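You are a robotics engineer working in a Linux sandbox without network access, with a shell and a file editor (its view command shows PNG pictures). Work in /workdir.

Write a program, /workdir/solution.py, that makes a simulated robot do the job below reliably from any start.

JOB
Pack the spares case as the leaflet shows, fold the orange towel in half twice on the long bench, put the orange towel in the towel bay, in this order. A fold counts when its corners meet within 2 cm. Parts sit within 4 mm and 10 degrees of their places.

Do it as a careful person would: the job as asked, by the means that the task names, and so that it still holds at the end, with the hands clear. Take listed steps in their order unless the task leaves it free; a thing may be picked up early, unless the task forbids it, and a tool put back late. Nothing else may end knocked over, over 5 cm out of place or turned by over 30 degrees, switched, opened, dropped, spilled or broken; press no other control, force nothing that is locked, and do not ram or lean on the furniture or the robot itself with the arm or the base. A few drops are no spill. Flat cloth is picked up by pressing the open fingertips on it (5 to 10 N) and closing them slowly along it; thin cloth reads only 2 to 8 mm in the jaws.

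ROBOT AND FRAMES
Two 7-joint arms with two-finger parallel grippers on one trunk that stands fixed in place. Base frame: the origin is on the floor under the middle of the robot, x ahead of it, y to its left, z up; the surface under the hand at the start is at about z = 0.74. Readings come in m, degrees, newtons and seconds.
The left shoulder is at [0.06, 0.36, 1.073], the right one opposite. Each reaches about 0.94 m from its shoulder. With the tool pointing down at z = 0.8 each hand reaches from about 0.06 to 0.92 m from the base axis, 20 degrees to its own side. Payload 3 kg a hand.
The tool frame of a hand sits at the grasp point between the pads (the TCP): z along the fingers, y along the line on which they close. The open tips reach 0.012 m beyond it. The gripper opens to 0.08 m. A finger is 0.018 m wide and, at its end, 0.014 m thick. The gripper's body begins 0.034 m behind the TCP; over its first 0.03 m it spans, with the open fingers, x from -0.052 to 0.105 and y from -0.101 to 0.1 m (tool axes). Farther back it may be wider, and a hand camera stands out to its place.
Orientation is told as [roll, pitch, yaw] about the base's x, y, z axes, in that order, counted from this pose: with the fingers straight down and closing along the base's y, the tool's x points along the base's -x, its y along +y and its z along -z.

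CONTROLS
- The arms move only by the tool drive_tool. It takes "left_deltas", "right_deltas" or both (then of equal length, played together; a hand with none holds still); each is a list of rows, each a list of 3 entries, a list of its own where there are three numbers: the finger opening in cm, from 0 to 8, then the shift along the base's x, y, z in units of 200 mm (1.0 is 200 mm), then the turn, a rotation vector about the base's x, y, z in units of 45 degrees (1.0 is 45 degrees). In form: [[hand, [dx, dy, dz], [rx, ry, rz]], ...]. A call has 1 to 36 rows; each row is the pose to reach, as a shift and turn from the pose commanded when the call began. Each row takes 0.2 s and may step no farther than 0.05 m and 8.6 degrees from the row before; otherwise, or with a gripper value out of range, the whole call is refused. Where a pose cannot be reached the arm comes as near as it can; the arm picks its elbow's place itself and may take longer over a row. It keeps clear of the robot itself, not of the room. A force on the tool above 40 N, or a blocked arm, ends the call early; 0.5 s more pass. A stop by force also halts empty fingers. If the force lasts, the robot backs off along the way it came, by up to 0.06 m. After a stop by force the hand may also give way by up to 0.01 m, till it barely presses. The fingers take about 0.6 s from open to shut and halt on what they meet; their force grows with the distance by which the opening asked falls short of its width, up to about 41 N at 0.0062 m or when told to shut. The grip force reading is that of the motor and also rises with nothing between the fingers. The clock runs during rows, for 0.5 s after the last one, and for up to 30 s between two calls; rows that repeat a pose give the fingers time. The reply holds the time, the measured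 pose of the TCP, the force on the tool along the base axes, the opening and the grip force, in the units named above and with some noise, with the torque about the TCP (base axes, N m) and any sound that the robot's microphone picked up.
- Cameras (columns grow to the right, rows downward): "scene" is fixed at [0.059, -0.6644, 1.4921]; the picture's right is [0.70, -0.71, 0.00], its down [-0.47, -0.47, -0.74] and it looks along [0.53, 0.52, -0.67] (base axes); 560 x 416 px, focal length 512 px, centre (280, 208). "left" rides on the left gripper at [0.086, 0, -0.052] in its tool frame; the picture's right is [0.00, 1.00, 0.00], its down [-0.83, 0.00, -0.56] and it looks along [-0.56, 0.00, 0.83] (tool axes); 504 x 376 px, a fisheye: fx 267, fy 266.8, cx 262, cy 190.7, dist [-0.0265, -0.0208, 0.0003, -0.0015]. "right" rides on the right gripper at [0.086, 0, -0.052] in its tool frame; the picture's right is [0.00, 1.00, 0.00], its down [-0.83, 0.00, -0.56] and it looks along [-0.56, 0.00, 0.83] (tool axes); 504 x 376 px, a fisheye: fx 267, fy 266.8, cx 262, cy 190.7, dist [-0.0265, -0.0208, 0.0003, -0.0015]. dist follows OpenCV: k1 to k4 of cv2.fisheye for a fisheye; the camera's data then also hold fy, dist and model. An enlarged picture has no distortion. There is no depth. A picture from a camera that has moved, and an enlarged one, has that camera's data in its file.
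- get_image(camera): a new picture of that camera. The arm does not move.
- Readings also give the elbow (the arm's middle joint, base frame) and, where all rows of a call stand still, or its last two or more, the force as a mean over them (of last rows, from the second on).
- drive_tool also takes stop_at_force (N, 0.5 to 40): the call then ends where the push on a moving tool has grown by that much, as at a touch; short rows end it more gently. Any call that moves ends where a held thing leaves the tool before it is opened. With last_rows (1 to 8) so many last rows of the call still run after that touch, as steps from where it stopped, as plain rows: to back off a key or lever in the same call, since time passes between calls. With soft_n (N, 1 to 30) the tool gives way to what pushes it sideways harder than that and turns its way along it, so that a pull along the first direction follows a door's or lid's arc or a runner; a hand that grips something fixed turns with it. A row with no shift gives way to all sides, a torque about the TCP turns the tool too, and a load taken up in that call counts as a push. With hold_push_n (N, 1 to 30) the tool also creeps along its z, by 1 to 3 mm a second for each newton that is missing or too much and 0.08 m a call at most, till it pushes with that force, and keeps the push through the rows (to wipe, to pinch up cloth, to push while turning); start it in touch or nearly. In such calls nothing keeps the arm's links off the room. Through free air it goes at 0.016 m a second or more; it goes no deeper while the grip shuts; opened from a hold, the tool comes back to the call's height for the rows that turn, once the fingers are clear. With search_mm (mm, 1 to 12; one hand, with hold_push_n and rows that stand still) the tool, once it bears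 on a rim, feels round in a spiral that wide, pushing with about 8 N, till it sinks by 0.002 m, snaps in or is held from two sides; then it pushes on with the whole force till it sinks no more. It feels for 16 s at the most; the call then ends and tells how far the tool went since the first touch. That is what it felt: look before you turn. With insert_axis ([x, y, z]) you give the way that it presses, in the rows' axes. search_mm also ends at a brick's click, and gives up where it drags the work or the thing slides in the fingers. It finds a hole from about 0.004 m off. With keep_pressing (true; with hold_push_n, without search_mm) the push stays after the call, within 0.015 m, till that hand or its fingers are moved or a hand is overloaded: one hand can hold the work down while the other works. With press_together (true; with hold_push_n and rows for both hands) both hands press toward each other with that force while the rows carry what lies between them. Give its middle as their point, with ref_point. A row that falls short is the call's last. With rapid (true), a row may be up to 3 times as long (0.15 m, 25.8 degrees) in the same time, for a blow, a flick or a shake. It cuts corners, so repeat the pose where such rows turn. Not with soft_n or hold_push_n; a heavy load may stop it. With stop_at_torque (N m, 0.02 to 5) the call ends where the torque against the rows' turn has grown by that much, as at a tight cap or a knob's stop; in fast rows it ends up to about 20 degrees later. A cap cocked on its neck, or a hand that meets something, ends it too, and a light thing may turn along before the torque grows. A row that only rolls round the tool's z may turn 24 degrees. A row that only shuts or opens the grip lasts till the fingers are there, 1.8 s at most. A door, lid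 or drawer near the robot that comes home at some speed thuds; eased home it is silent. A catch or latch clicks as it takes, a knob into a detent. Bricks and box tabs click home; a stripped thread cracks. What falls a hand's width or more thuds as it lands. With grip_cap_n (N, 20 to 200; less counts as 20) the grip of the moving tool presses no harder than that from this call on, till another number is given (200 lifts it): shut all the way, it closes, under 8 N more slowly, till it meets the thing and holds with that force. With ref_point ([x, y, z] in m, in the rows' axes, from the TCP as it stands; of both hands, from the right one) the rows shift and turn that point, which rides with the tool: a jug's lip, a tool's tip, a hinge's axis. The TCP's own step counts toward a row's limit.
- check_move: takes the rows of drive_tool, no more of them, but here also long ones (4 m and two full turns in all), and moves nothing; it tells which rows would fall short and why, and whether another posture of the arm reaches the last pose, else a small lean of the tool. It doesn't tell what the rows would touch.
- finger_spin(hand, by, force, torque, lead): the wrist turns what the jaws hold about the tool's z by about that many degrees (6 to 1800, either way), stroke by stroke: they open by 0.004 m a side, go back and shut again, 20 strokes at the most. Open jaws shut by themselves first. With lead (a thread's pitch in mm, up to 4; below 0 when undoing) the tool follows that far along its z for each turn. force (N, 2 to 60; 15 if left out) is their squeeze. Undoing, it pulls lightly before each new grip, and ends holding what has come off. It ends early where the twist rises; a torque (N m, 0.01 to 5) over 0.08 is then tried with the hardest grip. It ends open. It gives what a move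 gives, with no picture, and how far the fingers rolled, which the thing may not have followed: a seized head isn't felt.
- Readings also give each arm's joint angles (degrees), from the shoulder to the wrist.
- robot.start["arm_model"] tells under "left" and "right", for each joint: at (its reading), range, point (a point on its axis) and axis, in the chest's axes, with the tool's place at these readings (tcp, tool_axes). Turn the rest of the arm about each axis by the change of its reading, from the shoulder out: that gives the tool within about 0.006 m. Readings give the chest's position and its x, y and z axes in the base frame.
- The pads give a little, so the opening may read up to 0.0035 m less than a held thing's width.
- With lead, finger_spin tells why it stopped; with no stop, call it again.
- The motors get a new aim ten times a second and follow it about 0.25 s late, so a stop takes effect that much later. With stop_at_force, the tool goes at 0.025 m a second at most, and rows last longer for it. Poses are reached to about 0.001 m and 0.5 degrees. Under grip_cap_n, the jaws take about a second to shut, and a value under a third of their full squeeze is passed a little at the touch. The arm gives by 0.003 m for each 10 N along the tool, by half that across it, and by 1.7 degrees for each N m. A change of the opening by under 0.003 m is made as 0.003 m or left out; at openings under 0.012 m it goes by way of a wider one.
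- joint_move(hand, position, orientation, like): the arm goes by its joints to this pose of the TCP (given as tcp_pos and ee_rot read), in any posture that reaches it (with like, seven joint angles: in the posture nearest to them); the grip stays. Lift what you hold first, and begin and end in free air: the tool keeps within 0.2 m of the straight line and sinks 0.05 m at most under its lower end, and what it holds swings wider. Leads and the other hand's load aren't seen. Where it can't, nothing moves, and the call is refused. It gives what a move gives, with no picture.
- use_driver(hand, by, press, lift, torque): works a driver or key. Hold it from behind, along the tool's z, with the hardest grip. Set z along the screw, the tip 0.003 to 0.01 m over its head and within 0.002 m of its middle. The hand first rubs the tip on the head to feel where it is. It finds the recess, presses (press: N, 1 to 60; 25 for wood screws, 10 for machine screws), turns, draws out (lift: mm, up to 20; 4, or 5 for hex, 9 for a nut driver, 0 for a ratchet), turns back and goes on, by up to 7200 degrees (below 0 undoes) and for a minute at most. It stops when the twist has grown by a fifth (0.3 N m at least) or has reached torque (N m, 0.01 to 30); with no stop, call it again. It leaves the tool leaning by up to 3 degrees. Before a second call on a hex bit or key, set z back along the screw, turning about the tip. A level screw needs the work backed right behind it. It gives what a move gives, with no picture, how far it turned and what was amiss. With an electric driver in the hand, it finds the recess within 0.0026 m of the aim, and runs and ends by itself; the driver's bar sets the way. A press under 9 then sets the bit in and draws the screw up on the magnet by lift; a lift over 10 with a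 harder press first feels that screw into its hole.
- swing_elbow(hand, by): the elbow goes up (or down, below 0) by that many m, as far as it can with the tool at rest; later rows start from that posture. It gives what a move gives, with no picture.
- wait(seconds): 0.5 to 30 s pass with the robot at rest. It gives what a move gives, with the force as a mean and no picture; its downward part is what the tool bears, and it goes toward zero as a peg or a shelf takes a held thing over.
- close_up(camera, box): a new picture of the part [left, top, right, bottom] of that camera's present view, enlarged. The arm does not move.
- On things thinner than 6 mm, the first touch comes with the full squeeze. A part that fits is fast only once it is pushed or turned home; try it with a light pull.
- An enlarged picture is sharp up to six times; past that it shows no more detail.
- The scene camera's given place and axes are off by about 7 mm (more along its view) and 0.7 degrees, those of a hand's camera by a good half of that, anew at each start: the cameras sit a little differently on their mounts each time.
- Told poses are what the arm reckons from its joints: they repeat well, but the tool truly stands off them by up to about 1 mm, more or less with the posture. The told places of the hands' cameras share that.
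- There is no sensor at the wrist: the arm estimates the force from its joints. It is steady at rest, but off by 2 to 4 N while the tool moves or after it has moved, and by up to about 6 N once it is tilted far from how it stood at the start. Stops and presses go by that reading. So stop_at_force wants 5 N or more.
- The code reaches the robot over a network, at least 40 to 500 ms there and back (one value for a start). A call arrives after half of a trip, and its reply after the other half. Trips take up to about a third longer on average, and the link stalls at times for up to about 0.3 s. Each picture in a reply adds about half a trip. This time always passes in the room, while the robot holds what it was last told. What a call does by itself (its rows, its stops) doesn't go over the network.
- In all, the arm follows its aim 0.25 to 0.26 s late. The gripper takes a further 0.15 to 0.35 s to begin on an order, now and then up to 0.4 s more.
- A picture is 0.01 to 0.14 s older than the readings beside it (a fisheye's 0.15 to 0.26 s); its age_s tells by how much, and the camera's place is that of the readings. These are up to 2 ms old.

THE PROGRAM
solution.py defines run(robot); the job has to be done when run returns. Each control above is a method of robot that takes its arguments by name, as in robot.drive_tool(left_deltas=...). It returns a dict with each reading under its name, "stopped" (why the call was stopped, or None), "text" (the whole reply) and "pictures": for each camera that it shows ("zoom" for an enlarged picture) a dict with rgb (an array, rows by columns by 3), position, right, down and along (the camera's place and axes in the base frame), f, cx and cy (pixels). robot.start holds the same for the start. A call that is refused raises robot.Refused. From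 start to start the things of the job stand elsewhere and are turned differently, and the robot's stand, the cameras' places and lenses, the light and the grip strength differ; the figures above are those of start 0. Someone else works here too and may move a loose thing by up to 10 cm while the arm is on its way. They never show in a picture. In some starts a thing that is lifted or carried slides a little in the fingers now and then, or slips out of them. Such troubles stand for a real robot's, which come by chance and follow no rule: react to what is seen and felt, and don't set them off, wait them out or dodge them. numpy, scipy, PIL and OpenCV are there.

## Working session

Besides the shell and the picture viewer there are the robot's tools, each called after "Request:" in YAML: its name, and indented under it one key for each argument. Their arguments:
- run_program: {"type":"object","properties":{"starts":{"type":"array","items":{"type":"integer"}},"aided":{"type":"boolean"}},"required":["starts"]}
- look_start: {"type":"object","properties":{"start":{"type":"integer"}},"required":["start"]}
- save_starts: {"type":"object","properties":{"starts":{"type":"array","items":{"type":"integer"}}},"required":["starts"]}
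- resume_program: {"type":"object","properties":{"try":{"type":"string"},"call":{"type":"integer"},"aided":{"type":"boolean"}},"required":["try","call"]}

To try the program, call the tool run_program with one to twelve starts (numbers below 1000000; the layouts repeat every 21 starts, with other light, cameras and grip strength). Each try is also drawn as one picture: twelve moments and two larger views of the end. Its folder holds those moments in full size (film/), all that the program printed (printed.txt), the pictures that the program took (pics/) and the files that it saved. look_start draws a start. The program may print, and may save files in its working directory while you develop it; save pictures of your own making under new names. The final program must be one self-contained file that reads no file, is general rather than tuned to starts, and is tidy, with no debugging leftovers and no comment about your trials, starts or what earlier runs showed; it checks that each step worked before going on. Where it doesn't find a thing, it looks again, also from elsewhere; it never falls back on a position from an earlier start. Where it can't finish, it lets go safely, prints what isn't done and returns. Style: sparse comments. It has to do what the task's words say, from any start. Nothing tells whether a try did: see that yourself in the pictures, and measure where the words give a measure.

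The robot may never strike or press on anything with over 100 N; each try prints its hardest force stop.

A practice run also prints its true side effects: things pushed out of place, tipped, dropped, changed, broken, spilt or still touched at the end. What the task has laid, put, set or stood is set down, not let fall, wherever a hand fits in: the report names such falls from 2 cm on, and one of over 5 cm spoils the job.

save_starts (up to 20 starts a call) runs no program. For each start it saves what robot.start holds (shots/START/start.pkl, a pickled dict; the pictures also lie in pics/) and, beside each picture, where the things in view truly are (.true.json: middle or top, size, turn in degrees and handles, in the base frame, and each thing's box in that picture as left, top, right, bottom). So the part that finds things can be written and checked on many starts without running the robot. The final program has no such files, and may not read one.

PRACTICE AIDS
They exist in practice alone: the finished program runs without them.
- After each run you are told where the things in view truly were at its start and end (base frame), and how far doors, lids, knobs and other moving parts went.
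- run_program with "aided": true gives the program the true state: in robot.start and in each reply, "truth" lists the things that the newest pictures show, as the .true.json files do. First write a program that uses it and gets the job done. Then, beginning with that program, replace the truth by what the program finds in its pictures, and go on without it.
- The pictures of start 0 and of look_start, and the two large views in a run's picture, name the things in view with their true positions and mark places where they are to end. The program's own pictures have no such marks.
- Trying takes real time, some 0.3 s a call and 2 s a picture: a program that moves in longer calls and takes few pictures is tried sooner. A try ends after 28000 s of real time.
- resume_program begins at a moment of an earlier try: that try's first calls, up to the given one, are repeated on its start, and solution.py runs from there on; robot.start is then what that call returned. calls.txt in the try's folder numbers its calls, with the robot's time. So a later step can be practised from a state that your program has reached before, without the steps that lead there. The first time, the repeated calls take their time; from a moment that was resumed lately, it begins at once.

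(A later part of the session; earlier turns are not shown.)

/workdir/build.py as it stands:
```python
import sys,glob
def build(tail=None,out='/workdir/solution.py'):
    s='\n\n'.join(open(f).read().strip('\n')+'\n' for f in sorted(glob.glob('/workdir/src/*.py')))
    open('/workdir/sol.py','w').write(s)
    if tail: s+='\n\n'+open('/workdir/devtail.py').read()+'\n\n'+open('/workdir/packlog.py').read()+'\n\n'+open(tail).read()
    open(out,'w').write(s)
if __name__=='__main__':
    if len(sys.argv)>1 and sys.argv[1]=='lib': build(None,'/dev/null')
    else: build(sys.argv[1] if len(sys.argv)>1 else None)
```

Request:
run_program:
  starts: [127,128,129,132,134,137,222,225,220,214]
  aided: true

```text
start 127: the program crashed; ended at 644 s after 265 calls; force stops 0; side effects: none; picture: runs/109_start127/film.png
truly, at the start (base frame, m): yellow spares case middle [0.591, -0.452, 0.755], turned -88.0 degrees; green grease pot middle [0.566, 0.153, 0.764], turned -1.0 degrees; orange seal pot middle [0.564, 0.021, 0.755], turned -2.0 degrees; blue line spool middle [0.392, 0.113, 0.759], turned -48.0 degrees; teal defog bottle middle [0.751, 0.107, 0.754], turned -92.0 degrees; marker beacon middle [0.425, 0.216, 0.779], turned -69.0 degrees; black valve stopper middle [0.691, 0.033, 0.754], turned -153.0 degrees; brass valve insert middle [0.678, 0.244, 0.751], turned 164.0 degrees; pink mouthpiece middle [0.554, 0.218, 0.767], turned 84.0 degrees; purple torch battery middle [0.697, 0.151, 0.78], turned -88.0 degrees; inflator nipple middle [0.545, 0.107, 0.769], turned -176.0 degrees; orange towel middle [0.641, -0.125, 0.761], its own corners [[0.598, -0.162, 0.743], [0.564, -0.066, 0.752], [0.622, -0.03, 0.782], [0.74, -0.242, 0.743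]], 37% lying open; long bench top [0.749, -0.69, 0.74], turned -90.0 degrees; towel bay top [0.673, -0.449, 0.745], turned -88.0 degrees; spares board middle [0.555, 0.14, 0.748], turned -90.0 degrees
truly, at the end (base frame, m): yellow spares case middle [0.591, -0.451, 0.755], turned -88.0 degrees; green grease pot middle [0.547, -0.392, 0.761], turned 2.0 degrees; orange seal pot middle [0.55, -0.453, 0.765], turned -50.0 degrees; blue line spool middle [0.551, -0.513, 0.758], turned -73.0 degrees; teal defog bottle middle [0.493, -0.461, 0.779], turned -115.0 degrees; marker beacon middle [0.495, -0.517, 0.776], turned -67.0 degrees; black valve stopper middle [0.691, 0.033, 0.754], turned -153.0 degrees; brass valve insert middle [0.674, 0.241, 0.751], turned 92.0 degrees; pink mouthpiece middle [0.49, -0.398, 0.764], turned 92.0 degrees; purple torch battery middle [0.697, 0.151, 0.78], turned -88.0 degrees; inflator nipple middle [0.545, 0.107, 0.769], turned -176.0 degrees; orange towel middle [0.641, -0.125, 0.761], its own corners [[0.598, -0.162, 0.743], [0.564, -0.066, 0.752], [0.622, -0.03, 0.782], [0.74, -0.242, 0.743]], 37% lying open; long bench top [0.749, -0.69, 0.74], turned -90.0 degrees; towel bay top [0.673, -0.448, 0.745], turned -88.0 degrees; spares board middle [0.555, 0.14, 0.748], turned -90.0 degrees; door lever middle [1.06, 0.512, 1.021], turned to -0.0 degrees (shut 0.0, open 40.0)
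truly, parts that move: door lever turns from 0 (shut) to 40 (open) degrees: -0 at the start, -0 to -0 on the way, -0 at the end
Starting on the valve insert again: a move was cut short (out of reach).
Starting on the valve insert again: a move was cut short (out of reach).
Starting on the valve insert again: a move was cut short (out of reach).
Starting on the valve insert again: a move was cut short (out of reach).
Starting on the valve insert again: a move was cut short (out of reach).
dev limit

start 128: the program crashed; ended at 641 s after 270 calls; force stops 0; side effects: spares towel is still touched; picture: runs/109_start128/film.png
truly, at the start (base frame, m): yellow spares case middle [0.625, -0.552, 0.755], turned -77.0 degrees; green grease pot middle [0.637, -0.003, 0.761], turned -96.0 degrees; orange seal pot middle [0.484, 0.12, 0.768], turned -47.0 degrees; blue line spool middle [0.442, 0.053, 0.761], turned -91.0 degrees; teal defog bottle middle [0.745, 0.115, 0.754], turned 89.0 degrees; marker beacon middle [0.36, 0.027, 0.751], turned -87.0 degrees; black valve stopper middle [0.604, 0.164, 0.763], turned 3.0 degrees; brass valve insert middle [0.411, 0.196, 0.751], turned -4.0 degrees; pink mouthpiece middle [0.645, 0.091, 0.767], turned -4.0 degrees; purple torch battery middle [0.484, 0.011, 0.78], turned -95.0 degrees; inflator nipple middle [0.596, 0.074, 0.769], turned 119.0 degrees; orange towel middle [0.619, -0.187, 0.765], its own corners [[0.605, -0.237, 0.743], [0.533, -0.166, 0.751], [0.573, -0.106, 0.775], [0.661, -0.272, 0.749]], 26% lying open; long bench top [0.749, -0.74, 0.74], turned -90.0 degrees; towel bay top [0.705, -0.533, 0.745], turned -77.0 degrees; spares board middle [0.552, 0.09, 0.748], turned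 -91.0 degrees
truly, at the end (base frame, m): yellow spares case middle [0.625, -0.552, 0.755], turned -77.0 degrees; green grease pot middle [0.569, -0.501, 0.761], turned -99.0 degrees; orange seal pot middle [0.584, -0.561, 0.765], turned -34.0 degrees; blue line spool middle [0.599, -0.62, 0.758], turned -92.0 degrees; teal defog bottle middle [0.531, -0.581, 0.779], turned 176.0 degrees; marker beacon middle [0.543, -0.635, 0.776], turned 165.0 degrees; black valve stopper middle [0.477, -0.561, 0.76], turned 0.0 degrees; brass valve insert middle [0.49, -0.61, 0.757], turned -41.0 degrees; pink mouthpiece middle [0.516, -0.518, 0.764], turned -76.0 degrees; purple torch battery middle [0.467, -0.52, 0.777], turned -97.0 degrees; inflator nipple middle [0.499, -0.652, 0.766], turned 132.0 degrees; orange towel middle [0.535, -0.236, 0.753], its own corners [[0.536, -0.115, 0.769], [0.606, -0.113, 0.742], [0.622, -0.314, 0.742], [0.488, -0.364, 0.748]], 45% lying open; long bench top [0.749, -0.74, 0.74], turned -90.0 degrees; towel bay top [0.705, -0.533, 0.745], turned -77.0 degrees; spares board middle [0.552, 0.09, 0.748], turned -91.0 degrees; spares leaflet middle [0.952, -0.246, 0.873], turned -85.0 degrees
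dev limit

start 129: the program crashed; ended at 640 s after 288 calls; force stops 2, the hardest at 40 N; side effects: spares towel is still touched; picture: runs/109_start129/film.png
truly, at the start (base frame, m): yellow spares case middle [0.531, -0.296, 0.755], turned -146.0 degrees; green grease pot middle [0.382, 0.378, 0.761], turned -71.0 degrees; orange seal pot middle [0.437, 0.354, 0.768], turned -172.0 degrees; blue line spool middle [0.354, 0.274, 0.758], turned -50.0 degrees; teal defog bottle middle [0.451, 0.223, 0.782], turned 98.0 degrees; marker beacon middle [0.622, 0.22, 0.779], turned 87.0 degrees; black valve stopper middle [0.531, 0.256, 0.763], turned -31.0 degrees; brass valve insert middle [0.513, 0.186, 0.751], turned 1.0 degrees; pink mouthpiece middle [0.665, 0.401, 0.751], turned 7.0 degrees; purple torch battery middle [0.483, 0.296, 0.78], turned -64.0 degrees; inflator nipple middle [0.568, 0.365, 0.769], turned -99.0 degrees; orange towel middle [0.613, 0.007, 0.762], its own corners [[0.587, -0.037, 0.743], [0.532, 0.05, 0.743], [0.571, 0.065, 0.783], [0.663, -0.104, 0.76]], 28% lying open; long bench top [0.699, -0.54, 0.74], turned -90.0 degrees; towel bay top [0.577, -0.365, 0.745], turned -146.0 degrees; spares board middle [0.52, 0.286, 0.748], turned -90.0 degrees; spares leaflet middle [0.947, -0.01, 0.873], turned -86.0 degrees
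truly, at the end (base frame, m): yellow spares case middle [0.531, -0.297, 0.755], turned -146.0 degrees; green grease pot middle [0.56, -0.227, 0.761], turned -55.0 degrees; orange seal pot middle [0.508, -0.262, 0.765], turned -109.0 degrees; blue line spool middle [0.458, -0.295, 0.758], turned -44.0 degrees; teal defog bottle middle [0.472, -0.219, 0.779], turned 101.0 degrees; marker beacon middle [0.425, -0.251, 0.776], turned 118.0 degrees; black valve stopper middle [0.47, -0.161, 0.76], turned -119.0 degrees; brass valve insert middle [0.429, -0.19, 0.757], turned 82.0 degrees; pink mouthpiece middle [0.525, -0.183, 0.764], turned 34.0 degrees; purple torch battery middle [0.507, -0.138, 0.777], turned -61.0 degrees; inflator nipple middle [0.394, -0.213, 0.766], turned -81.0 degrees; orange towel middle [0.733, 0.148, 0.879], its own corners [[0.736, 0.102, 0.803], [0.722, 0.176, 0.982], [0.709, 0.188, 0.816], [0.691, 0.12, 0.743]], 14% lying open; long bench top [0.699, -0.54, 0.74], turned -90.0 degrees; towel bay top [0.577, -0.365, 0.745], turned -146.0 degrees; spares leaflet middle [0.947, -0.01, 0.873], turned -86.0 degrees; spares board middle [0.52, 0.286, 0.748], turned -90.0 degrees
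Starting on the inflator nipple again: the part has slipped out.
dev limit

start 132: the program crashed; ended at 644 s after 277 calls; force stops 0; side effects: none; picture: runs/109_start132/film.png
truly, at the start (base frame, m): yellow spares case middle [0.71, -0.457, 0.755], turned -94.0 degrees; green grease pot middle [0.576, 0.112, 0.764], turned -168.0 degrees; orange seal pot middle [0.464, 0.128, 0.768], turned 103.0 degrees; blue line spool middle [0.614, 0.249, 0.761], turned 80.0 degrees; teal defog bottle middle [0.656, 0.195, 0.782], turned -162.0 degrees; marker beacon middle [0.701, 0.125, 0.779], turned -175.0 degrees; black valve stopper middle [0.392, 0.23, 0.763], turned -3.0 degrees; brass valve insert middle [0.849, 0.189, 0.752], turned 119.0 degrees; pink mouthpiece middle [0.503, 0.284, 0.751], turned -157.0 degrees; purple torch battery middle [0.523, 0.117, 0.78], turned 29.0 degrees; inflator nipple middle [0.392, 0.176, 0.769], turned -3.0 degrees; orange towel middle [0.656, -0.105, 0.758], its own corners [[0.629, -0.163, 0.743], [0.559, -0.087, 0.751], [0.614, -0.01, 0.764], [0.683, -0.156, 0.763]], 37% lying open; long bench top [0.749, -0.64, 0.74], turned -90.0 degrees; towel bay top [0.792, -0.462, 0.745], turned -94.0 degrees; spares board middle [0.546, 0.17, 0.748], turned -88.0 degrees
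truly, at the end (base frame, m): yellow spares case middle [0.711, -0.455, 0.755], turned -94.0 degrees; green grease pot middle [0.674, -0.39, 0.761], turned -172.0 degrees; orange seal pot middle [0.669, -0.452, 0.765], turned 99.0 degrees; blue line spool middle [0.665, -0.511, 0.758], turned 106.0 degrees; teal defog bottle middle [0.613, -0.453, 0.779], turned -165.0 degrees; marker beacon middle [0.608, -0.51, 0.776], turned -179.0 degrees; black valve stopper middle [0.566, -0.418, 0.76], turned -7.0 degrees; brass valve insert middle [0.563, -0.468, 0.757], turned 119.0 degrees; pink mouthpiece middle [0.617, -0.389, 0.764], turned 86.0 degrees; purple torch battery middle [0.57, -0.376, 0.777], turned 25.0 degrees; inflator nipple middle [0.561, -0.512, 0.766], turned -5.0 degrees; orange towel middle [0.468, -0.136, 0.746], its own corners [[0.403, 0.003, 0.743], [0.407, -0.274, 0.743], [0.406, -0.279, 0.754], [0.401, -0.007, 0.753]], 49% lying open; long bench top [0.749, -0.64, 0.74], turned -90.0 degrees; towel bay top [0.793, -0.461, 0.745], turned -94.0 degrees
Starting on the valve insert again: the part has slipped out.
dev limit

start 134: the program crashed; ended at 640 s after 303 calls; force stops 0; side effects: none; picture: runs/109_start134/film.png
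truly, at the start (base frame, m): yellow spares case middle [0.636, -0.51, 0.755], turned -179.0 degrees; green grease pot middle [0.572, 0.05, 0.761], turned -25.0 degrees; orange seal pot middle [0.46, 0.073, 0.768], turned -42.0 degrees; blue line spool middle [0.701, 0.188, 0.761], turned -76.0 degrees; teal defog bottle middle [0.621, 0.116, 0.782], turned 69.0 degrees; marker beacon middle [0.701, 0.067, 0.779], turned 116.0 degrees; black valve stopper middle [0.417, 0.219, 0.763], turned 156.0 degrees; brass valve insert middle [0.563, 0.131, 0.76], turned 10.0 degrees; pink mouthpiece middle [0.594, 0.208, 0.767], turned 89.0 degrees; purple torch battery middle [0.478, 0.193, 0.78], turned -77.0 degrees; inflator nipple middle [0.414, 0.175, 0.769], turned -26.0 degrees; orange towel middle [0.655, -0.126, 0.758], its own corners [[0.623, -0.179, 0.743], [0.562, -0.099, 0.744], [0.608, -0.082, 0.78], [0.781, -0.211, 0.743]], 38% lying open; long bench top [0.749, -0.69, 0.74], turned -90.0 degrees; towel bay top [0.638, -0.592, 0.745], turned -179.0 degrees; spares board middle [0.566, 0.143, 0.748], turned -93.0 degrees
truly, at the end (base frame, m): yellow spares case middle [0.637, -0.508, 0.755], turned -179.0 degrees; green grease pot middle [0.697, -0.464, 0.761], turned -21.0 degrees; orange seal pot middle [0.637, -0.466, 0.765], turned -40.0 degrees; blue line spool middle [0.577, -0.467, 0.758], turned 169.0 degrees; teal defog bottle middle [0.629, -0.409, 0.779], turned 70.0 degrees; marker beacon middle [0.573, -0.412, 0.776], turned 118.0 degrees; black valve stopper middle [0.659, -0.362, 0.76], turned -99.0 degrees; brass valve insert middle [0.61, -0.362, 0.757], turned 12.0 degrees; pink mouthpiece middle [0.692, -0.408, 0.764], turned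 -179.0 degrees; purple torch battery middle [0.702, -0.359, 0.777], turned -75.0 degrees; inflator nipple middle [0.565, -0.364, 0.766], turned -24.0 degrees; orange towel middle [0.566, -0.102, 0.746], its own corners [[0.663, -0.249, 0.743], [0.491, -0.239, 0.748], [0.418, 0.025, 0.743], [0.694, 0.017, 0.745]], 83% lying open; long bench top [0.749, -0.69, 0.74], turned -90.0 degrees; towel bay top [0.639, -0.59, 0.745], turned -179.0 degrees; spares board middle [0.566, 0.143, 0.748], turned -93.0 degrees
truly, parts that move: door lever turns from 0 (shut) to 40 (open) degrees: -0 at the start, -0 to -0 on the way, -0 at the end
Starting on the line spool again: the part is not gripped.
Starting on the valve stopper again: a move was cut short (stopped in row 9 (right hand): the held thing left the tool; the commanded pose is now the measured one).
Starting on the valve stopper again: a move was cut short (stopped in row 4 (right hand): the held thing left the tool; the commanded pose is now the measured one).
dev limit

start 137: the program crashed; ended at 642 s after 297 calls; force stops 0; side effects: spares towel is still touched; picture: runs/109_start137/film.png
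truly, at the start (base frame, m): yellow spares case middle [0.587, -0.467, 0.755], turned -176.0 degrees; green grease pot middle [0.623, 0.189, 0.764], turned -27.0 degrees; orange seal pot middle [0.566, 0.205, 0.768], turned -79.0 degrees; blue line spool middle [0.472, 0.142, 0.761], turned 86.0 degrees; teal defog bottle middle [0.495, 0.22, 0.782], turned -3.0 degrees; marker beacon middle [0.428, 0.079, 0.751], turned -180.0 degrees; black valve stopper middle [0.421, 0.161, 0.763], turned -85.0 degrees; brass valve insert middle [0.739, 0.137, 0.751], turned 1.0 degrees; pink mouthpiece middle [0.562, 0.127, 0.767], turned 102.0 degrees; purple torch battery middle [0.576, 0.281, 0.772], turned -2.0 degrees; inflator nipple middle [0.409, 0.242, 0.769], turned 176.0 degrees; orange towel middle [0.652, -0.111, 0.76], its own corners [[0.624, -0.147, 0.743], [0.573, -0.058, 0.744], [0.597, -0.137, 0.803], [0.729, -0.217, 0.743]], 29% lying open; long bench top [0.749, -0.64, 0.74], turned -90.0 degrees; towel bay top [0.592, -0.549, 0.745], turned -176.0 degrees; spares board middle [0.555, 0.19, 0.748], turned -90.0 degrees
truly, at the end (base frame, m): yellow spares case middle [0.587, -0.467, 0.755], turned -176.0 degrees; green grease pot middle [0.646, -0.421, 0.761], turned -98.0 degrees; orange seal pot middle [0.585, -0.426, 0.765], turned -75.0 degrees; blue line spool middle [0.523, -0.429, 0.758], turned 90.0 degrees; teal defog bottle middle [0.575, -0.37, 0.779], turned 1.0 degrees; marker beacon middle [0.519, -0.375, 0.776], turned -145.0 degrees; black valve stopper middle [0.603, -0.319, 0.76], turned -82.0 degrees; brass valve insert middle [0.552, -0.322, 0.757], turned -37.0 degrees; pink mouthpiece middle [0.639, -0.366, 0.764], turned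 3.0 degrees; purple torch battery middle [0.645, -0.317, 0.777], turned 2.0 degrees; inflator nipple middle [0.509, -0.325, 0.766], turned -180.0 degrees; orange towel middle [0.49, -0.069, 0.748], its own corners [[0.434, -0.212, 0.745], [0.427, -0.187, 0.791], [0.44, 0.077, 0.762], [0.427, 0.066, 0.743]], 51% lying open; long bench top [0.749, -0.64, 0.74], turned -90.0 degrees; towel bay top [0.592, -0.549, 0.745], turned -176.0 degrees; spares board middle [0.555, 0.19, 0.748], turned -90.0 degrees
dev limit

start 222: the program crashed; ended at 644 s after 204 calls; force stops 0; side effects: none; picture: runs/109_start222/film.png
truly, at the start (base frame, m): yellow spares case middle [0.5, -0.447, 0.755], turned 16.0 degrees; green grease pot middle [0.415, 0.239, 0.761], turned -99.0 degrees; orange seal pot middle [0.331, 0.106, 0.768], turned -10.0 degrees; blue line spool middle [0.389, 0.058, 0.759], turned -19.0 degrees; teal defog bottle middle [0.383, 0.119, 0.782], turned 10.0 degrees; marker beacon middle [0.445, 0.033, 0.751], turned -175.0 degrees; black valve stopper middle [0.438, 0.139, 0.763], turned 140.0 degrees; brass valve insert middle [0.593, 0.132, 0.76], turned -153.0 degrees; pink mouthpiece middle [0.519, 0.216, 0.767], turned 2.0 degrees; purple torch battery middle [0.269, 0.164, 0.749], turned 93.0 degrees; inflator nipple middle [0.593, 0.029, 0.748], turned -176.0 degrees; orange towel middle [0.549, -0.131, 0.764], its own corners [[0.534, -0.178, 0.743], [0.465, -0.108, 0.752], [0.5, -0.049, 0.772], [0.589, -0.218, 0.748]], 26% lying open; long bench top [0.649, -0.69, 0.74], turned -90.0 degrees; towel bay top [0.478, -0.368, 0.745], turned 16.0 degrees; spares board middle [0.467, 0.145, 0.748], turned -90.0 degrees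; spares leaflet middle [0.913, -0.269, 0.873], turned -92.0 degrees
truly, at the end (base frame, m): yellow spares case middle [0.5, -0.447, 0.755], turned 16.0 degrees; green grease pot middle [0.415, 0.239, 0.761], turned -99.0 degrees; orange seal pot middle [0.331, 0.106, 0.768], turned -10.0 degrees; blue line spool middle [0.389, 0.058, 0.759], turned -19.0 degrees; teal defog bottle middle [0.383, 0.119, 0.782], turned 10.0 degrees; marker beacon middle [0.467, 0.026, 0.751], turned -14.0 degrees; black valve stopper middle [0.438, 0.139, 0.763], turned 140.0 degrees; brass valve insert middle [0.593, 0.132, 0.76], turned -153.0 degrees; pink mouthpiece middle [0.519, 0.216, 0.767], turned 2.0 degrees; purple torch battery middle [0.269, 0.164, 0.749], turned 93.0 degrees; inflator nipple middle [0.593, 0.029, 0.748], turned -176.0 degrees; orange towel middle [0.528, -0.107, 0.746], its own corners [[0.639, -0.044, 0.751], [0.666, -0.01, 0.743], [0.393, -0.031, 0.743], [0.378, -0.102, 0.758]], 58% lying open; long bench top [0.649, -0.69, 0.74], turned -90.0 degrees; towel bay top [0.478, -0.368, 0.745], turned 16.0 degrees; spares board middle [0.467, 0.145, 0.748], turned -90.0 degrees
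dev limit

start 225: the program crashed; ended at 643 s after 226 calls; force stops 0; side effects: spares towel is still touched; picture: runs/109_start225/film.png
truly, at the start (base frame, m): yellow spares case middle [0.858, -0.28, 0.755], turned -118.0 degrees; green grease pot middle [0.264, 0.14, 0.761], turned 101.0 degrees; orange seal pot middle [0.45, 0.052, 0.755], turned 46.0 degrees; blue line spool middle [0.537, 0.216, 0.761], turned -76.0 degrees; teal defog bottle middle [0.414, 0.23, 0.782], turned -98.0 degrees; marker beacon middle [0.471, 0.376, 0.771], turned -22.0 degrees; black valve stopper middle [0.33, 0.158, 0.763], turned -45.0 degrees; brass valve insert middle [0.467, 0.163, 0.76], turned -180.0 degrees; pink mouthpiece middle [0.342, 0.11, 0.767], turned -138.0 degrees; purple torch battery middle [0.4, 0.299, 0.772], turned 90.0 degrees; inflator nipple middle [0.332, 0.228, 0.761], turned 133.0 degrees; orange towel middle [0.683, 0.076, 0.764], its own corners [[0.704, 0.031, 0.743], [0.601, 0.037, 0.753], [0.591, 0.103, 0.771], [0.776, 0.043, 0.748]], 27% lying open; long bench top [1.159, -0.241, 0.74], turned -45.0 degrees; towel bay top [0.931, -0.318, 0.745], turned -118.0 degrees; spares board middle [0.435, 0.209, 0.748], turned -45.0 degrees; spares leaflet middle [0.904, 0.315, 0.873], turned -48.0 degrees
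truly, at the end (base frame, m): yellow spares case middle [0.858, -0.28, 0.755], turned -118.0 degrees; green grease pot middle [0.264, 0.14, 0.761], turned 101.0 degrees; orange seal pot middle [0.441, 0.072, 0.756], turned 44.0 degrees; blue line spool middle [0.537, 0.216, 0.761], turned -76.0 degrees; teal defog bottle middle [0.414, 0.23, 0.782], turned -98.0 degrees; marker beacon middle [0.471, 0.376, 0.771], turned -22.0 degrees; black valve stopper middle [0.33, 0.158, 0.763], turned -45.0 degrees; brass valve insert middle [0.467, 0.163, 0.76], turned -180.0 degrees; pink mouthpiece middle [0.342, 0.11, 0.767], turned -138.0 degrees; purple torch battery middle [0.4, 0.299, 0.772], turned 90.0 degrees; inflator nipple middle [0.332, 0.228, 0.761], turned 133.0 degrees; orange towel middle [0.6, -0.019, 0.755], its own corners [[0.589, 0.017, 0.743], [0.58, 0.145, 0.743], [0.602, 0.053, 0.748], [0.584, -0.141, 0.745]], 44% lying open; long bench top [1.159, -0.241, 0.74], turned -45.0 degrees; towel bay top [0.931, -0.318, 0.745], turned -118.0 degrees; spares board middle [0.435, 0.209, 0.748], turned -45.0 degrees
truly, parts that move: door lever turns from 0 (shut) to 40 (open) degrees: -0 at the start, -0 to -0 on the way, -0 at the end; door turns from 0 (shut) to 100 (open) degrees: 0 at the start, 0 to 0 on the way, 0 at the end
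Undoing the first fold: it would leave the corners 13 mm apart.
dev limit

start 220: the program crashed; ended at 642 s after 250 calls; force stops 0; side effects: spares towel is still touched; picture: runs/109_start220/film.png
truly, at the start (base frame, m): yellow spares case middle [0.541, -0.499, 0.755], turned 154.0 degrees; green grease pot middle [0.505, 0.188, 0.764], turned -163.0 degrees; orange seal pot middle [0.437, 0.019, 0.755], turned -176.0 degrees; blue line spool middle [0.342, 0.073, 0.759], turned 31.0 degrees; teal defog bottle middle [0.7, 0.203, 0.754], turned -88.0 degrees; marker beacon middle [0.615, 0.135, 0.779], turned 48.0 degrees; black valve stopper middle [0.609, 0.081, 0.763], turned -161.0 degrees; brass valve insert middle [0.557, 0.061, 0.76], turned 10.0 degrees; pink mouthpiece middle [0.576, 0.248, 0.751], turned -174.0 degrees; purple torch battery middle [0.695, 0.066, 0.749], turned -13.0 degrees; inflator nipple middle [0.515, 0.068, 0.769], turned 118.0 degrees; orange towel middle [0.604, -0.104, 0.756], its own corners [[0.584, -0.165, 0.743], [0.504, -0.103, 0.757], [0.556, 0.004, 0.743], [0.736, -0.166, 0.776]], 44% lying open; long bench top [0.699, -0.69, 0.74], turned -90.0 degrees; towel bay top [0.505, -0.573, 0.745], turned 154.0 degrees; spares board middle [0.505, 0.14, 0.748], turned -90.0 degrees
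truly, at the end (base frame, m): yellow spares case middle [0.541, -0.499, 0.755], turned 154.0 degrees; green grease pot middle [0.505, 0.188, 0.764], turned -163.0 degrees; orange seal pot middle [0.549, 0.029, 0.755], turned -175.0 degrees; blue line spool middle [0.342, 0.073, 0.759], turned 31.0 degrees; teal defog bottle middle [0.7, 0.203, 0.754], turned -88.0 degrees; marker beacon middle [0.615, 0.135, 0.779], turned 48.0 degrees; black valve stopper middle [0.609, 0.081, 0.763], turned -161.0 degrees; brass valve insert middle [0.557, 0.061, 0.76], turned 10.0 degrees; pink mouthpiece middle [0.576, 0.248, 0.751], turned -174.0 degrees; purple torch battery middle [0.695, 0.066, 0.749], turned -13.0 degrees; inflator nipple middle [0.515, 0.068, 0.769], turned 118.0 degrees; orange towel middle [0.551, -0.179, 0.757], its own corners [[0.563, -0.061, 0.745], [0.634, -0.175, 0.743], [0.438, -0.255, 0.749], [0.621, -0.153, 0.747]], 32% lying open; long bench top [0.699, -0.69, 0.74], turned -90.0 degrees; towel bay top [0.505, -0.573, 0.745], turned 154.0 degrees; spares board middle [0.505, 0.14, 0.748], turned -90.0 degrees
The towel lies flat, but with too little room for the hands.
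Undoing the first fold: it would leave the corners 16 mm apart.
Folded twice: the corners lie 28 mm apart.
dev limit

start 214: the program crashed; ended at 642 s after 246 calls; force stops 0; side effects: none; picture: runs/109_start214/film.png
truly, at the start (base frame, m): yellow spares case middle [0.484, -0.255, 0.755], turned -5.0 degrees; green grease pot middle [0.559, 0.266, 0.764], turned -91.0 degrees; orange seal pot middle [0.476, 0.369, 0.768], turned -180.0 degrees; blue line spool middle [0.345, 0.358, 0.761], turned 172.0 degrees; teal defog bottle middle [0.592, 0.334, 0.782], turned -67.0 degrees; marker beacon middle [0.41, 0.292, 0.779], turned 132.0 degrees; black valve stopper middle [0.446, 0.171, 0.755], turned 89.0 degrees; brass valve insert middle [0.355, 0.253, 0.76], turned -13.0 degrees; pink mouthpiece middle [0.669, 0.214, 0.759], turned 83.0 degrees; purple torch battery middle [0.395, 0.378, 0.78], turned -143.0 degrees; inflator nipple middle [0.545, 0.357, 0.769], turned -75.0 degrees; orange towel middle [0.604, 0.037, 0.763], its own corners [[0.588, -0.006, 0.743], [0.523, 0.067, 0.757], [0.553, 0.125, 0.77], [0.638, -0.052, 0.747]], 27% lying open; long bench top [0.699, -0.54, 0.74], turned -90.0 degrees; towel bay top [0.492, -0.174, 0.745], turned -5.0 degrees; spares board middle [0.495, 0.306, 0.748], turned -91.0 degrees; spares leaflet middle [0.933, -0.08, 0.873], turned -99.0 degrees
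truly, at the end (base frame, m): yellow spares case middle [0.484, -0.255, 0.755], turned -5.0 degrees; green grease pot middle [0.559, 0.266, 0.764], turned -91.0 degrees; orange seal pot middle [0.476, 0.369, 0.768], turned -180.0 degrees; blue line spool middle [0.345, 0.358, 0.761], turned 172.0 degrees; teal defog bottle middle [0.592, 0.334, 0.782], turned -67.0 degrees; marker beacon middle [0.41, 0.292, 0.779], turned 132.0 degrees; black valve stopper middle [0.453, 0.172, 0.755], turned 93.0 degrees; brass valve insert middle [0.355, 0.253, 0.76], turned -13.0 degrees; pink mouthpiece middle [0.647, 0.214, 0.755], turned 90.0 degrees; purple torch battery middle [0.395, 0.378, 0.78], turned -143.0 degrees; inflator nipple middle [0.545, 0.357, 0.769], turned -75.0 degrees; orange towel middle [0.694, 0.116, 0.752], its own corners [[0.769, 0.164, 0.743], [0.767, 0.176, 0.75], [0.766, 0.178, 0.756], [0.767, 0.164, 0.763]], 28% lying open; long bench top [0.699, -0.54, 0.74], turned -90.0 degrees; towel bay top [0.492, -0.174, 0.745], turned -5.0 degrees
Folded twice: the corners lie 71 mm apart.
Folded twice: the corners lie 15 mm apart.
dev limit
```

```bash
cd /workdir; python3 build.py; grep -n 'TROUBLE\|EXCEPTION\|Traceback' runs/109_*/log.txt | cut -c1-170 | head -20; grep -h 'END l' runs/109_start1*/log.txt | cut -c1-200; grep -n 'valvin\|valve insert' runs/109_start127/log.txt | cut -c1-260 | tail -32; grep -n 'out of reach' runs/109_start127/drive.txt | cut -c1-420 | head -6; for s in 222 225 220 214; do echo $s $(grep FUTILE runs/109_start$s/log.txt | awk '{print $3"/"$5}'); done
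```

```text
runs/109_start127/log.txt:92:[177] TROUBLE in place : a move was cut short (out of reach)
runs/109_start127/log.txt:101:[196] TROUBLE in place : a move was cut short (out of reach)
runs/109_start127/log.txt:110:[215] TROUBLE in place : a move was cut short (out of reach)
runs/109_start127/log.txt:119:[234] TROUBLE in place : a move was cut short (out of reach)
runs/109_start127/log.txt:128:[253] TROUBLE in place : a move was cut short (out of reach)
runs/109_start129/log.txt:105:[193] TROUBLE in place : the part has slipped out
runs/109_start132/log.txt:75:[138] TROUBLE in place : the part has slipped out
runs/109_start134/log.txt:15:[38] TROUBLE in pick : the part is not gripped
runs/109_start134/log.txt:81:[148] TROUBLE in place : a move was cut short (stopped in row 9 (right hand): the held thing left the tool; the commanded pose is now the mea
runs/109_start134/log.txt:101:[191] TROUBLE in place : a move was cut short (stopped in row 4 (right hand): the held thing left the tool; the commanded pose is now the me
[265] END linesp 1.3/0 sealpo 0.6/0 greapo 1.8/0 moutmo 2.6/0 markbe 1.4/0 defobo 1.5/0 valvin 756.9/90 valvst 525.2/77 inflni 638.4/0 torcba 595.6/0
[243] END linesp 0.6/0 sealpo 1.1/0 greapo 2.1/0 moutmo 1.7/0 markbe 1.6/0 defobo 1.7/0 valvin 1.2/0 valvst 1.3/0 inflni 1.2/0 torcba 2.2/0
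[270] END linesp 0.6/0 sealpo 1.1/0 greapo 2.1/0 moutmo 1.7/0 markbe 1.6/0 defobo 1.7/0 valvin 1.2/0 valvst 1.3/0 inflni 1.2/0 torcba 2.2/0
[236] END linesp 1.6/0 sealpo 1.0/0 greapo 1.4/0 moutmo 1.3/0 markbe 0.4/0 defobo 1.1/0 valvin 0.8/0 valvst 1.9/0 inflni 1.9/0 torcba 1.1/0
[288] END linesp 1.6/0 sealpo 1.0/0 greapo 1.4/0 moutmo 1.3/0 markbe 0.4/0 defobo 1.1/0 valvin 0.8/0 valvst 1.9/0 inflni 1.9/0 torcba 1.1/0
[206] END linesp 1.4/0 sealpo 1.1/0 greapo 0.5/0 moutmo 1.9/0 markbe 1.9/0 defobo 1.6/0 valvin 2.4/0 valvst 2.9/0 inflni 1.8/0 torcba 1.5/0
[277] END linesp 1.4/0 sealpo 1.1/0 greapo 0.5/0 moutmo 1.9/0 markbe 1.9/0 defobo 1.6/0 valvin 2.4/0 valvst 2.9/0 inflni 1.1/0 torcba 1.5/0
[247] END linesp 1.3/0 sealpo 1.2/0 greapo 2.3/0 moutmo 2.4/0 markbe 0.3/0 defobo 2.2/0 valvin 1.6/0 valvst 0.7/0 inflni 1.6/0 torcba 2.9/0
[303] END linesp 1.3/0 sealpo 1.2/0 greapo 2.3/0 moutmo 2.4/0 markbe 0.3/0 defobo 2.2/0 valvin 1.6/0 valvst 0.7/0 inflni 1.6/0 torcba 2.9/0
[217] END linesp 1.8/0 sealpo 0.9/0 greapo 0.8/0 moutmo 1.1/0 markbe 0.8/0 defobo 1.1/0 valvin 2.1/0 valvst 2.0/0 inflni 2.2/0 torcba 0.7/0
[297] END linesp 1.8/0 sealpo 0.9/0 greapo 0.8/0 moutmo 1.1/0 markbe 0.8/0 defobo 1.1/0 valvin 2.1/0 valvst 2.0/0 inflni 2.2/0 torcba 0.7/0
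8:[26]   find valve insert valve insert c[0.6788 0.2453 0.7508] tilt 88.7 sc 0.88 con 0.65 m 0.71 odds -0.05 sup 0.73 | err [ 0.8  1.3 -0.2] ttilt 90
87:[171]   confirm valve insert c[0.6773 0.2453 0.7516] tilt 93.5 sc 0.91 con 0.64 m 0.80 odds -0.05 sup 0.78 | err [-0.7  1.3  0.6] ttilt 90
88:[171] PLAN t=381 valve insert left cost 1.04 hold [ 6.  0. 28.] pitch 62 w 22.2 bench [0.678 0.262 0.757] [ 0.457 -0.026  0.768]
89:[173]   confirm valve insert c[0.6767 0.2441 0.7508] tilt 90.3 sc 1.03 con 0.75 m 0.81 odds -0.05 sup 0.98 | err [-1.3  0.1 -0.2] ttilt 90
93:[182] SEARCH valve insert
94:[188]   find valve insert valve insert c[0.677  0.2422 0.7516] tilt 94.2 sc 0.90 con 0.67 m 0.70 odds -0.05 sup 0.80 | err [-1.  -0.8  0.6] ttilt 90
96:[190]   confirm valve insert c[0.677  0.2426 0.7509] tilt 89.8 sc 1.06 con 0.77 m 0.83 odds -0.05 sup 0.99 | err [-1.  -0.4 -0.1] ttilt 90
97:[190] PLAN t=427 valve insert left cost 0.64 hold [ 6.  0. 20.] pitch 55 w 22.2 bench [0.677 0.251 0.757] [ 0.457 -0.026  0.76 ]
98:[192]   confirm valve insert c[0.6768 0.2419 0.7509] tilt 90.5 sc 1.04 con 0.77 m 0.80 odds -0.05 sup 0.98 | err [-1.2 -1.1 -0.1] ttilt 90
102:[201] SEARCH valve insert
103:[207]   find valve insert valve insert c[0.6761 0.2416 0.7511] tilt 93.0 sc 0.92 con 0.69 m 0.71 odds -0.05 sup 0.80 | err [-0.9 -0.4  0.1] ttilt 90
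105:[209]   confirm valve insert c[0.6759 0.2419 0.751 ] tilt 89.7 sc 1.07 con 0.78 m 0.84 odds -0.05 sup 1.00 | err [-1.1 -0.1 -0. ] ttilt 90
106:[209] PLAN t=473 valve insert left cost 0.84 hold [-10.   0.  22.] pitch -35 w 22.2 bench [0.675 0.252 0.761] [ 0.427 -0.086  0.762]
107:[211]   confirm valve insert c[0.6764 0.2424 0.7512] tilt 91.1 sc 0.77 con 0.56 m 0.66 odds -0.05 sup 0.87 | err [-0.6  0.4  0.2] ttilt 90
111:[220] SEARCH valve insert
112:[226]   find valve insert valve insert c[0.6752 0.2411 0.7516] tilt 93.5 sc 0.91 con 0.69 m 0.69 odds -0.05 sup 0.80 | err [-0.8 -0.9  0.6] ttilt 90
114:[228]   confirm valve insert c[0.6748 0.2413 0.7508] tilt 90.0 sc 1.05 con 0.78 m 0.82 odds -0.05 sup 1.00 | err [-1.2 -0.7 -0.2] ttilt 90
115:[228] PLAN t=535 valve insert left cost 1.04 hold [ 6.  0. 22.] pitch 55 w 22.2 bench [0.674 0.251 0.757] [ 0.457 -0.026  0.762]
116:[230]   confirm valve insert c[0.6748 0.2407 0.7508] tilt 90.4 sc 1.03 con 0.76 m 0.79 odds -0.05 sup 0.98 | err [-1.2 -1.3 -0.2] ttilt 90
120:[239] SEARCH valve insert
121:[245]   find valve insert valve insert c[0.6737 0.2409 0.7513] tilt 93.2 sc 0.91 con 0.68 m 0.69 odds -0.05 sup 0.79 | err [-1.3 -1.1  0.3] ttilt 90
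123:[247]   confirm valve insert c[0.6734 0.2414 0.7508] tilt 89.8 sc 1.06 con 0.78 m 0.84 odds -0.05 sup 1.00 | err [-1.6 -0.6 -0.2] ttilt 90
124:[247] PLAN t=582 valve insert left cost 1.36 hold [-10.   0.  22.] pitch -35 w 22.2 bench [0.673 0.251 0.76 ] [ 0.427 -0.086  0.762]
125:[249]   confirm valve insert c[0.6739 0.2415 0.7513] tilt 91.4 sc 0.77 con 0.56 m 0.65 odds -0.05 sup 0.89 | err [-1.1 -0.5  0.3] ttilt 90
129:[258] SEARCH valve insert
130:[264]   find valve insert valve insert c[0.6731 0.2399 0.7519] tilt 93.7 sc 0.88 con 0.65 m 0.69 odds -0.05 sup 0.79 | err [-0.9 -1.1  0.9] ttilt 90
132:[265] END linesp 1.3/0 sealpo 0.6/0 greapo 1.8/0 moutmo 2.6/0 markbe 1.4/0 defobo 1.5/0 valvin 756.9/90 valvst 525.2/77 inflni 638.4/0 torcba 595.6/0
124:177 395.9 572 [('l', 13, [0.5001, 0.0305, 0.849], [9.8, 44.8, -109.7], [-2.2, 2.0, 0.2], 0.0215, 21.6, [163.8, -95.3, -90.8, 115.3, -118.6, 132.1, -24.1])] {}  ['left hand out of reach, approached as far as the arm can: row 10 (row 10: joint 1 at its end (1 is at the shoulder); short by 0.01 m and 3.0 degrees)']
138:196 441.9 641 [('l', 13, [0.4912, 0.0184, 0.8428], [8.2, 41.0, -111.7], [-2.1, 0.7, 0.0], 0.0215, 21.5, [163.6, -98.6, -89.2, 115.7, -119.3, 131.1, -24.8])] {}  ['left hand out of reach, approached as far as the arm can: row 11 (row 11: joint 1, 2 at its end (1 is at the shoulder); short by 0.026 m and 7.0 degrees)']
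152:215 495.9 713 [('l', 36, [0.4622, -0.0385, 0.8446], [-13.5, -21.8, -173.9], [1.7, 1.3, -0.2], 0.0215, 22.0, [163.6, -92.5, -90.6, 96.3, -71.7, 104.6, -94.0])] {}  ['left hand out of reach, approached as far as the arm can: row 34 (row 34: joint 1 at its end (1 is at the shoulder); short by 0.003 m and 2.0 degrees)']
166:234 550.0 789 [('l', 13, [0.492, 0.0187, 0.8438], [8.3, 41.0, -111.5], [-1.8, 1.3, -0.5], 0.0215, 21.7, [163.7, -94.0, -91.2, 115.3, -114.9, 127.7, -22.9])] {}  ['left hand out of reach, approached as far as the arm can: row 11 (row 11: joint 1 at its end (1 is at the shoulder); short by 0.027 m and 7.0 degrees)']
180:253 604.8 868 [('l', 36, [0.4616, -0.0392, 0.8433], [-13.4, -21.6, -174.3], [1.5, 0.9, -0.7], 0.0215, 21.8, [163.7, -90.1, -92.5, 96.5, -69.9, 102.6, -94.8])] {}  ['left hand out of reach, approached as far as the arm can: row 35 (row 35: joint 1 at its end (1 is at the shoulder); short by 0.007 m and 4.0 degrees)']
222 0/0.30 0/0.35 0/0.25 0/0.43 0/0.37 0/0.53 0/0.53 0/0.40 0/0.46 0/0.46 0/0.38
225 0/0.26 0/0.55 0/0.99 0/1.01 0/1.01 0/1.02 0/0.99 0/0.52 0/0.56 2/0.61
220 0/0.44 0/0.48 0/0.96 0/0.96 0/1.03 0/0.52 0/0.65 0/0.96 0/0.46
214 0/0.28 0/0.77 0/0.86 0/0.35 0/0.78 0/0.45 0/0.92
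```

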